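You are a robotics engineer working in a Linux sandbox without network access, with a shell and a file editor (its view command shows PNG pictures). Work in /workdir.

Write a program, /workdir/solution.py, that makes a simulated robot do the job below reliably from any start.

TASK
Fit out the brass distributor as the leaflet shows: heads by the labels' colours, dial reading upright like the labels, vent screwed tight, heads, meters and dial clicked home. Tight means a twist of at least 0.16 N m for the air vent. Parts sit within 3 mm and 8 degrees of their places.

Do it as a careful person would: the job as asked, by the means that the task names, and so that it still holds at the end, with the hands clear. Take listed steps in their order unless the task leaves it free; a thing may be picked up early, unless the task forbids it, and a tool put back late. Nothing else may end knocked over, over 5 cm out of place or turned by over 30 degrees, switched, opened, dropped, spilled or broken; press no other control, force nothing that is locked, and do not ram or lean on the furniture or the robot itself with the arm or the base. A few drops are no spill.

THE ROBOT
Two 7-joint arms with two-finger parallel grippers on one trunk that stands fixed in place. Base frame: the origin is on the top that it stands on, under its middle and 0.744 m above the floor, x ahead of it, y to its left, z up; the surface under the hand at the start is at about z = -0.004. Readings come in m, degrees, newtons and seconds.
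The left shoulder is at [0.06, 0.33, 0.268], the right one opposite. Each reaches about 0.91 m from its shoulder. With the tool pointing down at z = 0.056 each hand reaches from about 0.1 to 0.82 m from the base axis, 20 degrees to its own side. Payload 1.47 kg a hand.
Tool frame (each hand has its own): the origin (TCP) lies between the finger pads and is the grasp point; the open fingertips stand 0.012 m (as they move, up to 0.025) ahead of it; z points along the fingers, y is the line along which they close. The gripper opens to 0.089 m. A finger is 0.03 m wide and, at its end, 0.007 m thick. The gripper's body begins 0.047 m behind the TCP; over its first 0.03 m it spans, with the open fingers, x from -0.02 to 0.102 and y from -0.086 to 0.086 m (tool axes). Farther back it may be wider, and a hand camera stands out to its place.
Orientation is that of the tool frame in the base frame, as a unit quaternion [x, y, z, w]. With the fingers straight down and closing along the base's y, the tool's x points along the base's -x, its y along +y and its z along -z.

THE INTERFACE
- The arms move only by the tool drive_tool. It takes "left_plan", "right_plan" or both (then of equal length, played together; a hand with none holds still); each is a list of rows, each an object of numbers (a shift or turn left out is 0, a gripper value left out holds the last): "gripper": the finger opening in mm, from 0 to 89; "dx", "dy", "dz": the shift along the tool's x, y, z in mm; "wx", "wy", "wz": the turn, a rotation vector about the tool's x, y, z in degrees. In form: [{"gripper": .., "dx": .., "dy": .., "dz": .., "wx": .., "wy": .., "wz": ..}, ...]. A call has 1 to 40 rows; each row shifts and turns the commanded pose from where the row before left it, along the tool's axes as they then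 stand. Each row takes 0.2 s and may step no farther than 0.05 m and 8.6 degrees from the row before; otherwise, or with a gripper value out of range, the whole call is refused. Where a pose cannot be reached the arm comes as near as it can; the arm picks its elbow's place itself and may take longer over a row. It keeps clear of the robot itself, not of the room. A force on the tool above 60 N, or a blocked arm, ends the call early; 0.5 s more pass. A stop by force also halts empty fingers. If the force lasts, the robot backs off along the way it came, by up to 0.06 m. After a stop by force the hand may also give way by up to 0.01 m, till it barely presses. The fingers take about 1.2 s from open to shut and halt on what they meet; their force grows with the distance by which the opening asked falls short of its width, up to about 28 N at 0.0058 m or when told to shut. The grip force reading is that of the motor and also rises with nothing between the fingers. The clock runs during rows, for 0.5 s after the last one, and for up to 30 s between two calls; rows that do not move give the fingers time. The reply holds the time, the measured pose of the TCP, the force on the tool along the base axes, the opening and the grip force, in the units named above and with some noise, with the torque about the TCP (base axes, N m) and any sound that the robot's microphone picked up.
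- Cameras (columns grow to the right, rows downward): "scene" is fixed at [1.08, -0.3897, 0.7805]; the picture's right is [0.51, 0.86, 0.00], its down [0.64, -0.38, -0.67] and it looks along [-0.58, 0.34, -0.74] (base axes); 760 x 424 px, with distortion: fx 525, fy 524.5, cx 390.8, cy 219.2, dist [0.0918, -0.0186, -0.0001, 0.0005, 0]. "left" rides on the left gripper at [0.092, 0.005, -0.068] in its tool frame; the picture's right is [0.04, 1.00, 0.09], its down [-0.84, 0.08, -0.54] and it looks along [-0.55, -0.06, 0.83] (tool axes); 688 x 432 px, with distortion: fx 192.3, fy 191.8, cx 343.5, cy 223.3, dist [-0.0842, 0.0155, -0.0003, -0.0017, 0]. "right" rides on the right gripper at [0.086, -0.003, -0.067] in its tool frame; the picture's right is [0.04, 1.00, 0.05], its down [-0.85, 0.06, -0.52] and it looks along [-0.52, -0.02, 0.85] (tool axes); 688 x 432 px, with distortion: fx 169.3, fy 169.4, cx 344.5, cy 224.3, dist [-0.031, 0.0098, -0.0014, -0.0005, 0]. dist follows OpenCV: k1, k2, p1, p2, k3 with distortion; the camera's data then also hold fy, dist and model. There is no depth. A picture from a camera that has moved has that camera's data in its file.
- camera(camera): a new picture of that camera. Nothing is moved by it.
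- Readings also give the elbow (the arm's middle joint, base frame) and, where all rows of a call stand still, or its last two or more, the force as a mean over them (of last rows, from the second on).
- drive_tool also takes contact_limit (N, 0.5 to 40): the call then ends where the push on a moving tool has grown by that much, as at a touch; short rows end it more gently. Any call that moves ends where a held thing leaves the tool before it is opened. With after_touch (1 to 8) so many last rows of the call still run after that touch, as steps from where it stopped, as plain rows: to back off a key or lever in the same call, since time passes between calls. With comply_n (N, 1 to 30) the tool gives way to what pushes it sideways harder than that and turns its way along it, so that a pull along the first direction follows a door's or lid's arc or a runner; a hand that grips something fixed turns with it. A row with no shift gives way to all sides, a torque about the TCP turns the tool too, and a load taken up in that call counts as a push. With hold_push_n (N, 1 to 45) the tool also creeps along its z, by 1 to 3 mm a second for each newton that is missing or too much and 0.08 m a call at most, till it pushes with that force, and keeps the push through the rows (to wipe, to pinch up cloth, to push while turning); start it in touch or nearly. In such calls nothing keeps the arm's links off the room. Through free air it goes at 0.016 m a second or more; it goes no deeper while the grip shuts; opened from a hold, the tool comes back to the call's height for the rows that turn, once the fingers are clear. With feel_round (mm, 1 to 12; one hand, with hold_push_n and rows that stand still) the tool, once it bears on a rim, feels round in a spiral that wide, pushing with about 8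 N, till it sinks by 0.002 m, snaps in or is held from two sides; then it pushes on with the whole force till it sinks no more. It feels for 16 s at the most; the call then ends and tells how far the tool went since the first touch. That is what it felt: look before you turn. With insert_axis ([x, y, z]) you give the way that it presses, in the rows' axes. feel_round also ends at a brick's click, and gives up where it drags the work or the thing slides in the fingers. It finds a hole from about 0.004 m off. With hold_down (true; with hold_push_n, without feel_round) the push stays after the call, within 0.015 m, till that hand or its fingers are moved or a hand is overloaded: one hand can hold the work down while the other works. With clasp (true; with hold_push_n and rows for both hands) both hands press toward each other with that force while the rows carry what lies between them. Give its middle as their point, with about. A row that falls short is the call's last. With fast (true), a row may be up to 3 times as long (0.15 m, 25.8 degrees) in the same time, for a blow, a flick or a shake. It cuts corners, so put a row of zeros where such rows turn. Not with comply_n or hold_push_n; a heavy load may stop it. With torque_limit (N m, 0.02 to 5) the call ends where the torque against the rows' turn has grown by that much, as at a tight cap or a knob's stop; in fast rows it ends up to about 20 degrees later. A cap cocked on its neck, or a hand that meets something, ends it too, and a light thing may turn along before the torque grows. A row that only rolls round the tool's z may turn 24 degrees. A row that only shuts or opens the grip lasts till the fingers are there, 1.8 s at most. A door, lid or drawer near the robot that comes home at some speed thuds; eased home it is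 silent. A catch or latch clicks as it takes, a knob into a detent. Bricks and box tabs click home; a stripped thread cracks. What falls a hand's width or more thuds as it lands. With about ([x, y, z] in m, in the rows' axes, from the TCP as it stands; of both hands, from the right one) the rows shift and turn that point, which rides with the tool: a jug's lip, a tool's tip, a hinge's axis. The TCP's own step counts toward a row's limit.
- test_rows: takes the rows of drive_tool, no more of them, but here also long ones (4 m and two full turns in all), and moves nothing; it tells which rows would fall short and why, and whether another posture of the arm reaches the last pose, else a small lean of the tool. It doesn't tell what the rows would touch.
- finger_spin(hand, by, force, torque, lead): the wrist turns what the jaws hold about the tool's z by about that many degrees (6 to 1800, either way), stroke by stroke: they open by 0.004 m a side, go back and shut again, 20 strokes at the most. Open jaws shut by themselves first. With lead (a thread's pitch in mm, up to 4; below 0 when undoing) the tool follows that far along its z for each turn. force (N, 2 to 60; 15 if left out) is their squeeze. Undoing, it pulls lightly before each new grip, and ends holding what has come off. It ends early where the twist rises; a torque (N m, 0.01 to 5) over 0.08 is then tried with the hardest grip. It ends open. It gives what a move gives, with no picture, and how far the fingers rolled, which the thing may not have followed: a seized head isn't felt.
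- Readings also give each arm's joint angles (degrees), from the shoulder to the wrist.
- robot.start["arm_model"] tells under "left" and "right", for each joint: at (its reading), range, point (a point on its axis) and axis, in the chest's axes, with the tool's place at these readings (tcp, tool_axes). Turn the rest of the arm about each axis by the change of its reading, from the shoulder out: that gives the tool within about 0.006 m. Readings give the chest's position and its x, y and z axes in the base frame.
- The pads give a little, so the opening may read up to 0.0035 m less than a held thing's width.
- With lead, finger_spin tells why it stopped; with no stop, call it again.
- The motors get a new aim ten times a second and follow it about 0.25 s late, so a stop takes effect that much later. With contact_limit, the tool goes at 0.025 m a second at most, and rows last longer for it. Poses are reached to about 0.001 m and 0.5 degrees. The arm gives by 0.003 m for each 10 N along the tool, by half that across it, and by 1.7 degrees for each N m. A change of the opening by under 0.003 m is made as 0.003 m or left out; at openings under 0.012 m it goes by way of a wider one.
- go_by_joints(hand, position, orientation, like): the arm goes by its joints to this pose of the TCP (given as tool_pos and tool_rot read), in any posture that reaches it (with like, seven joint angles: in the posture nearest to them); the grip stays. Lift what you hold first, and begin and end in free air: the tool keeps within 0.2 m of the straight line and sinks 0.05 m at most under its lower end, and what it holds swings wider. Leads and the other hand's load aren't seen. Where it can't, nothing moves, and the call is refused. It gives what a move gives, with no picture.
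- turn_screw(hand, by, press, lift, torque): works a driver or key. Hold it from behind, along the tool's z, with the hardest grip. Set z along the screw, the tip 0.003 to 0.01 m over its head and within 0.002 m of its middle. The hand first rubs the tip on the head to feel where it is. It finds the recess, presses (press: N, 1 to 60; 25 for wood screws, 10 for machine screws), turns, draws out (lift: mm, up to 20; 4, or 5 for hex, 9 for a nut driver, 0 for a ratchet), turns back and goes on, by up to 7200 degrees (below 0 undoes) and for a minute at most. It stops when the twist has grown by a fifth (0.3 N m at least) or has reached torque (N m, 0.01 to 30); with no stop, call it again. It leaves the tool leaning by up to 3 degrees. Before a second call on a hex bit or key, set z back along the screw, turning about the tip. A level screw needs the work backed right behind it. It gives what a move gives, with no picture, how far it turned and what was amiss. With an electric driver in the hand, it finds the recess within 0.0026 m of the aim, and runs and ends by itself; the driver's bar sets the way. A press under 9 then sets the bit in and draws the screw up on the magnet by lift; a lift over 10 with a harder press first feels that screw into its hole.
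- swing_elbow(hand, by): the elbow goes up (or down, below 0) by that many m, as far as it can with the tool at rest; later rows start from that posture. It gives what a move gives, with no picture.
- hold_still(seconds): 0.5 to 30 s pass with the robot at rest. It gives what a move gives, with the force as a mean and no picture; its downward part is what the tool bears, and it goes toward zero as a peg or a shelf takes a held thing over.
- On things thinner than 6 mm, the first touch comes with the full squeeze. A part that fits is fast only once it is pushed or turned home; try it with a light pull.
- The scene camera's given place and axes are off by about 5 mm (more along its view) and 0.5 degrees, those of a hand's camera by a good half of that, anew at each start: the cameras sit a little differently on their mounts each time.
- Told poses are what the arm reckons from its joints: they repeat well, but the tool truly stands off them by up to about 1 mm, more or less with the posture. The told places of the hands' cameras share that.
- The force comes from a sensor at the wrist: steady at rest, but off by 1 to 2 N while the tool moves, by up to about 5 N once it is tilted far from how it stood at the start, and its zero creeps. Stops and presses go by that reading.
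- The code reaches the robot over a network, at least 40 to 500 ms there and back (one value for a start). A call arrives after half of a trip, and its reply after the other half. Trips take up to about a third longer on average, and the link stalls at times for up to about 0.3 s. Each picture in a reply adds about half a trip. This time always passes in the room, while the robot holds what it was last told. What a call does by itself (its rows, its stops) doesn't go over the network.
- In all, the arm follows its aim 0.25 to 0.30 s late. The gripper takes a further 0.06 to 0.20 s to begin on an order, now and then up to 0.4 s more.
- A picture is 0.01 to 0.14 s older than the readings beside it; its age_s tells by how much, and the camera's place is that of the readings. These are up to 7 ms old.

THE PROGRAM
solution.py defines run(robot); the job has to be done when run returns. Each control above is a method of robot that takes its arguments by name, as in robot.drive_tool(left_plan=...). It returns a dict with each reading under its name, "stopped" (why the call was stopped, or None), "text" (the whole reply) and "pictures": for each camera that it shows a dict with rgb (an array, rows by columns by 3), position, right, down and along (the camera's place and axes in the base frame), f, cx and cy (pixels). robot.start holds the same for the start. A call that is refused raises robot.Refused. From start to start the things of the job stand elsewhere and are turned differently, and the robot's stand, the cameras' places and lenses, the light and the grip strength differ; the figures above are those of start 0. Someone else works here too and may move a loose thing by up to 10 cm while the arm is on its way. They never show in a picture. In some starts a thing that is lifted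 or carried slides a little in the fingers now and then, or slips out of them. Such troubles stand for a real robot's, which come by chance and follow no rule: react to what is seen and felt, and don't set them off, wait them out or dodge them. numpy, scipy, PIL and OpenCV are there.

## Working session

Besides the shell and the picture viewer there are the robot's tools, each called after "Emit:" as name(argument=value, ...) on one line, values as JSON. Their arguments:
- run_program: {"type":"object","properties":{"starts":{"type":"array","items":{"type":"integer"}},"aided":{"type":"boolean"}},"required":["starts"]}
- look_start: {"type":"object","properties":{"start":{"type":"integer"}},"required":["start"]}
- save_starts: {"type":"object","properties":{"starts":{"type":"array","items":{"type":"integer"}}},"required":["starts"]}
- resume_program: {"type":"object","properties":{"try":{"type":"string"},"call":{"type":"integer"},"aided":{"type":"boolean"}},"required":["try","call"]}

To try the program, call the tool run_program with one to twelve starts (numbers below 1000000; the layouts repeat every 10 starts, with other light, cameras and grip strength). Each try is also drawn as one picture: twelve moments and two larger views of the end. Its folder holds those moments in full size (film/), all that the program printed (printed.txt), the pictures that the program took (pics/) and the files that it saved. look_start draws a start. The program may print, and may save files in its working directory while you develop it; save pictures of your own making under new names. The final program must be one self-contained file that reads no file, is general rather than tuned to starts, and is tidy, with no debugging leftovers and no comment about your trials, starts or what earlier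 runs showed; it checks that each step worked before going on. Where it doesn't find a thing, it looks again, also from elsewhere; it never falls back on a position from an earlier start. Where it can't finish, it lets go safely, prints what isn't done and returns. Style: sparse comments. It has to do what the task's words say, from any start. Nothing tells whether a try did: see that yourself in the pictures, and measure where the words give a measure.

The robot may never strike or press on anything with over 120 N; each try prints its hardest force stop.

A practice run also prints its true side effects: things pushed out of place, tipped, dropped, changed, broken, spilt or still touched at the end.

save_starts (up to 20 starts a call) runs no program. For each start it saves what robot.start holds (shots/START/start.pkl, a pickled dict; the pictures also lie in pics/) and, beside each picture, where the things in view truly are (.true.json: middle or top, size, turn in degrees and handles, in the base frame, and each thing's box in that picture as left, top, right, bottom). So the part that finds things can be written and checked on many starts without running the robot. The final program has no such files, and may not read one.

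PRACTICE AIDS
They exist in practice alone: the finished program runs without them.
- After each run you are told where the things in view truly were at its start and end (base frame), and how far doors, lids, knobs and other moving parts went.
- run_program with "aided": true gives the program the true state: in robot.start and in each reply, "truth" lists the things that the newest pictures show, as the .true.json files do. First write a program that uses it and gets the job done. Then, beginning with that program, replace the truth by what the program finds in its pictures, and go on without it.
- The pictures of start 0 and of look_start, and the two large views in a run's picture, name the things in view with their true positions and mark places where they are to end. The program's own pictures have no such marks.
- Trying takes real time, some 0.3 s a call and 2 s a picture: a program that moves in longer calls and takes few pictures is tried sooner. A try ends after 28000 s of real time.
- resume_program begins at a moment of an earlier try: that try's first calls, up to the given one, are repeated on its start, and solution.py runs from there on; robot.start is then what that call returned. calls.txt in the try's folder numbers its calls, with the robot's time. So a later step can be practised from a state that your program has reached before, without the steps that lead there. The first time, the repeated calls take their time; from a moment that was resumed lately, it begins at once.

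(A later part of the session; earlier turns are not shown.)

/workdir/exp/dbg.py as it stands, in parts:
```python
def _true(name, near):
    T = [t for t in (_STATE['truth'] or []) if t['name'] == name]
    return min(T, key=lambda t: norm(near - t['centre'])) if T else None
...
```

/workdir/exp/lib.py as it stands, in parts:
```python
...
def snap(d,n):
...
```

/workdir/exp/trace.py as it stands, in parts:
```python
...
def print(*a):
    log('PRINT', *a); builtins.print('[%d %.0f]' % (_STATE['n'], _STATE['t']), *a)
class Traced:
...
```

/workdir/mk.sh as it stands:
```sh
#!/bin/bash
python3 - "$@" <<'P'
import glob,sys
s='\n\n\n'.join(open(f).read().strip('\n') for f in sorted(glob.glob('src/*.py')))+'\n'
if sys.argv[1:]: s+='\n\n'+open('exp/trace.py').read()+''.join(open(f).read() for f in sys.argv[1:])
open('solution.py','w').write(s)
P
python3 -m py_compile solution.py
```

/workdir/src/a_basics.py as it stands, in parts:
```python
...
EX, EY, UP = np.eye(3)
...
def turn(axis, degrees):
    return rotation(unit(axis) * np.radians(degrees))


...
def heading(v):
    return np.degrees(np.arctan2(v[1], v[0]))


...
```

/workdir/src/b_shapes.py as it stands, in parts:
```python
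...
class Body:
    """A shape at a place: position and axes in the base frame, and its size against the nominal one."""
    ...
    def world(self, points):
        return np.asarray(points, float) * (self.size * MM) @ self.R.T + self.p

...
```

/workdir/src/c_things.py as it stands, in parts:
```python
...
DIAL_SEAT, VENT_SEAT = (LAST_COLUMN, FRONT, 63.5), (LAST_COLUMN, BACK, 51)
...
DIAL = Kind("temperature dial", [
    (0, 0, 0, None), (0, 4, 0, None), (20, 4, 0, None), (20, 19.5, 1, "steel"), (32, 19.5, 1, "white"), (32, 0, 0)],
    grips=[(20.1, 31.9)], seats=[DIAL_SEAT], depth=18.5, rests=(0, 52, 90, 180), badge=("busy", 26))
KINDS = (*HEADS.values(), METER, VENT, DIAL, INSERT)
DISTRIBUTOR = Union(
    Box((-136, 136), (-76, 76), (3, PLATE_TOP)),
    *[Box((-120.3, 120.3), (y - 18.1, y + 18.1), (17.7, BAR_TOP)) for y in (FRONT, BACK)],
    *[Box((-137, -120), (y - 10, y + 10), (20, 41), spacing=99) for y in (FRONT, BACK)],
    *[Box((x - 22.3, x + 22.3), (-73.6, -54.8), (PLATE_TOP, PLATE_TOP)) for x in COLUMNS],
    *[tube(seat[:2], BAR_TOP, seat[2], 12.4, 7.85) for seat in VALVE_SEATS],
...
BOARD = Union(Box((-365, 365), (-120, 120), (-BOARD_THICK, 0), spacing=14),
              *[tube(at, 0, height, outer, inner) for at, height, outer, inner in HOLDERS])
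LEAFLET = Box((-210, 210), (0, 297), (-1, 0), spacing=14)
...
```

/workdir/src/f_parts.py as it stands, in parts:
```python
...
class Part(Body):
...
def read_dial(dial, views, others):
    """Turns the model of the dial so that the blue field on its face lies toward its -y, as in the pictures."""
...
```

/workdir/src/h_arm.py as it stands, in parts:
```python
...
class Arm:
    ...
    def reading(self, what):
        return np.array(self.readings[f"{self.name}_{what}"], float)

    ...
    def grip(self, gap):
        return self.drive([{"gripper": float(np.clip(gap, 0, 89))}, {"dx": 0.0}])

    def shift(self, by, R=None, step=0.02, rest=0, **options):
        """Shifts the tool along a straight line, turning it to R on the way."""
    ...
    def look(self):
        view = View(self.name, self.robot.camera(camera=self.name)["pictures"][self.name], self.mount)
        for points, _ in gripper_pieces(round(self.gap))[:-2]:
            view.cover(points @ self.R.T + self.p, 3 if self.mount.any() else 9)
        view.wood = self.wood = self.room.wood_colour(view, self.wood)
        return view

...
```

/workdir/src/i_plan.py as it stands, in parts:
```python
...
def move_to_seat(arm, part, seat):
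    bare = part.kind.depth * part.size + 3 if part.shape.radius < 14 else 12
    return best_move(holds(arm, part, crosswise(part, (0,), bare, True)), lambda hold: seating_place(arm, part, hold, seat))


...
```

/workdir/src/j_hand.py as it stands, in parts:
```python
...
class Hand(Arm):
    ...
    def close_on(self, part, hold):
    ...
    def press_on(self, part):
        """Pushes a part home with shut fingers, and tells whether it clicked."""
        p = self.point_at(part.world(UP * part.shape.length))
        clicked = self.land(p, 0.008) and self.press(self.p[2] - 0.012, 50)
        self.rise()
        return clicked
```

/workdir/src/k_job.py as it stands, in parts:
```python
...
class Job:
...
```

```bash
cd /workdir && cat > exp/res.py <<'E'
def resumed(robot, d, n):
    S = [s for s in pickle.load(open('/workdir/runs/' + d + '/snap.pkl', 'rb')) if s['n'] <= n]
    job = Job(Traced(robot)); room = job.room; s = S[-1]
    room.distributor = Body(DISTRIBUTOR, *s['D']); room.board = Body(BOARD, *s['B']); room.leaflet = Body(LEAFLET, *s['L'])
    KN = {k.name: k for k in KINDS}
    for k, p, R, f, sc in s['parts']:
        q = Part(KN[k], p, UP, room.board.size); q.R, q.fitted, q.score = R, f, sc; room.parts.append(q)
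    for h in job.hands:
        t = [x for x in S if x['name'] == h.name][-1]; h.mount[:] = t['mount']; h.wood = t['wood']
    return job
E
cat > exp/x1.py <<'E'
def run(robot):
    job = resumed(robot, '010_start8', 701); room = job.room; h = job.hands[0]; D = room.distributor; seat = np.array(DIAL_SEAT)
    part = Part(DIAL, D.world(seat - UP * 17.5), UP, D.size); part.R = D.R.copy(); part.score = 0.5; room.parts.append(part)
    def tell(w):
        v = h.look(); t = _true(DIAL.name, part.middle); q = copy.copy(part); ok = read_dial(q, [v], ())
        print(w, t['centre'], t['yaw'], t['tilt'], 'mine', ok, round(heading(q.R[:, 0]), 1), 'D', _true('brass distributor', D.p)['yaw'], h.heard, h.reading('torque'), h.force); return v
    h.grip(80); tell('released')
    h.press_on(part); h.grip(80); part.views = [tell('pressed')]
    move = move_to_seat(h, part, seat); h.close_on(part, move.hold); tell('gripped')
    for a in (-6, -6, 12):
        r = h.shift(np.zeros(3), turn(UP, a) @ h.R, rest=2, torque_limit=0.3); tell('turned %d %s' % (a, r['stopped']))
    for i in range(4):
        h.shift(UP * 0.003, rest=2); tell('pull')
E
./mk.sh exp/dbg.py exp/res.py exp/x1.py
```

```text
(no output)
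```

Emit:
resume_program(try="010_start8", call=701, aided=true)

```text
start 8: the program ran to its end; ended at 1152 s after 40 calls; force stops 0; side effects: hm dial is still touched; picture: runs/011_start8/film.png
truly, at the start (base frame, m): brass distributor middle [0.456, 0.094, 0.034], turned 175.0 degrees; valve insert middle [0.572, -0.157, 0.019], turned 167.0 degrees; valve insert middle [0.687, -0.199, 0.002], turned -72.0 degrees; valve insert middle [0.577, -0.044, 0.019], turned -170.0 degrees; red valve head middle [0.557, 0.284, 0.011], turned 20.0 degrees; flow meter middle [0.429, -0.067, 0.011], turned -3.0 degrees; green valve head middle [0.438, 0.372, 0.025], turned 104.0 degrees; flow meter middle [0.422, -0.113, 0.011], turned 23.0 degrees; blue valve head middle [0.486, 0.427, 0.019], turned 111.0 degrees; flow meter middle [0.501, -0.221, 0.011], turned -7.0 degrees; air vent middle [0.331, 0.298, 0.016], turned -26.0 degrees; temperature dial middle [0.291, 0.374, 0.014], turned 84.0 degrees; distributor parts board middle [0.447, 0.102, 0.008], turned 104.0 degrees; distributor leaflet middle [0.196, 0.013, 0.126], turned 103.0 degrees
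truly, at the end (base frame, m): brass distributor middle [0.456, 0.094, 0.034], turned 175.0 degrees; red valve head middle [0.553, 0.117, 0.068], turned -10.0 degrees; flow meter middle [0.485, 0.042, 0.076], turned 5.0 degrees; green valve head middle [0.492, 0.122, 0.068], turned 99.0 degrees; flow meter middle [0.424, 0.048, 0.076], turned 5.0 degrees; blue valve head middle [0.431, 0.128, 0.068], turned 131.0 degrees; flow meter middle [0.546, 0.037, 0.076], turned -54.0 degrees; air vent middle [0.358, 0.053, 0.07], turned -117.0 degrees; temperature dial middle [0.365, 0.133, 0.075], turned 178.0 degrees; distributor parts board middle [0.447, 0.102, 0.008], turned 104.0 degrees; distributor leaflet middle [0.215, -0.002, 0.126], turned 100.0 degrees
[2 1112] released [0.365, 0.133, 0.064] 179.0 0 mine True 178.1 D 175.0  [0.06 0.04 0.02] [ 0.3 -0.4 -0.1]
[18 1134] pressed [0.365, 0.133, 0.063] 179.0 0 mine True -180.0 D 175.0 snap [ 0.06 -0.03  0.02] [-0.2 -0.3 -0.1]
[26 1143] gripped [0.365, 0.133, 0.063] 179.0 0 mine True 177.4 D 175.0  [ 0.04 -0.03  0.02] [-0.1  1.8  0.4]
[28 1144] turned -6 stopped in row 2 (left hand): the torque grew by the amount asked; the commanded pose is now the measured one [0.365, 0.133, 0.063] 178.0 0 mine True 176.8 D 175.0  [ 0.11  0.   -0.03] [-0.1  0.2  0.1]
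[30 1145] turned -6 stopped in row 2 (left hand): the torque grew by the amount asked; the commanded pose is now the measured one [0.365, 0.133, 0.063] 177.0 0 mine True 176.6 D 175.0  [ 0.07 -0.01 -0.02] [ 0.  -0.3 -0.1]
[32 1146] turned 12 stopped in row 2 (left hand): the torque grew by the amount asked; the commanded pose is now the measured one [0.365, 0.133, 0.063] 178.0 0 mine True 177.3 D 175.0  [ 0.03 -0.05  0.07] [ 0.4  0.  -0.3]
[34 1148] pull [0.365, 0.133, 0.063] 178.0 0 mine True 177.5 D 175.0  [-0.03 -0.1   0.05] [ 3.2 -1.9 -7.5]
[36 1149] pull [0.365, 0.133, 0.063] 178.0 0 mine True 177.4 D 175.0  [-0.06 -0.14  0.06] [  6.   -3.8 -14.8]
[38 1150] pull [0.365, 0.133, 0.072] 178.0 2 mine False 175.2 D 175.0 pop [ 0.02 -0.04  0.01] [ 0.6 -0.5  0. ]
[40 1152] pull [0.365, 0.133, 0.075] 178.0 2 mine False 175.2 D 175.0 pop [0.07 0.01 0.02] [ 0.1 -0.4 -0.5]
```

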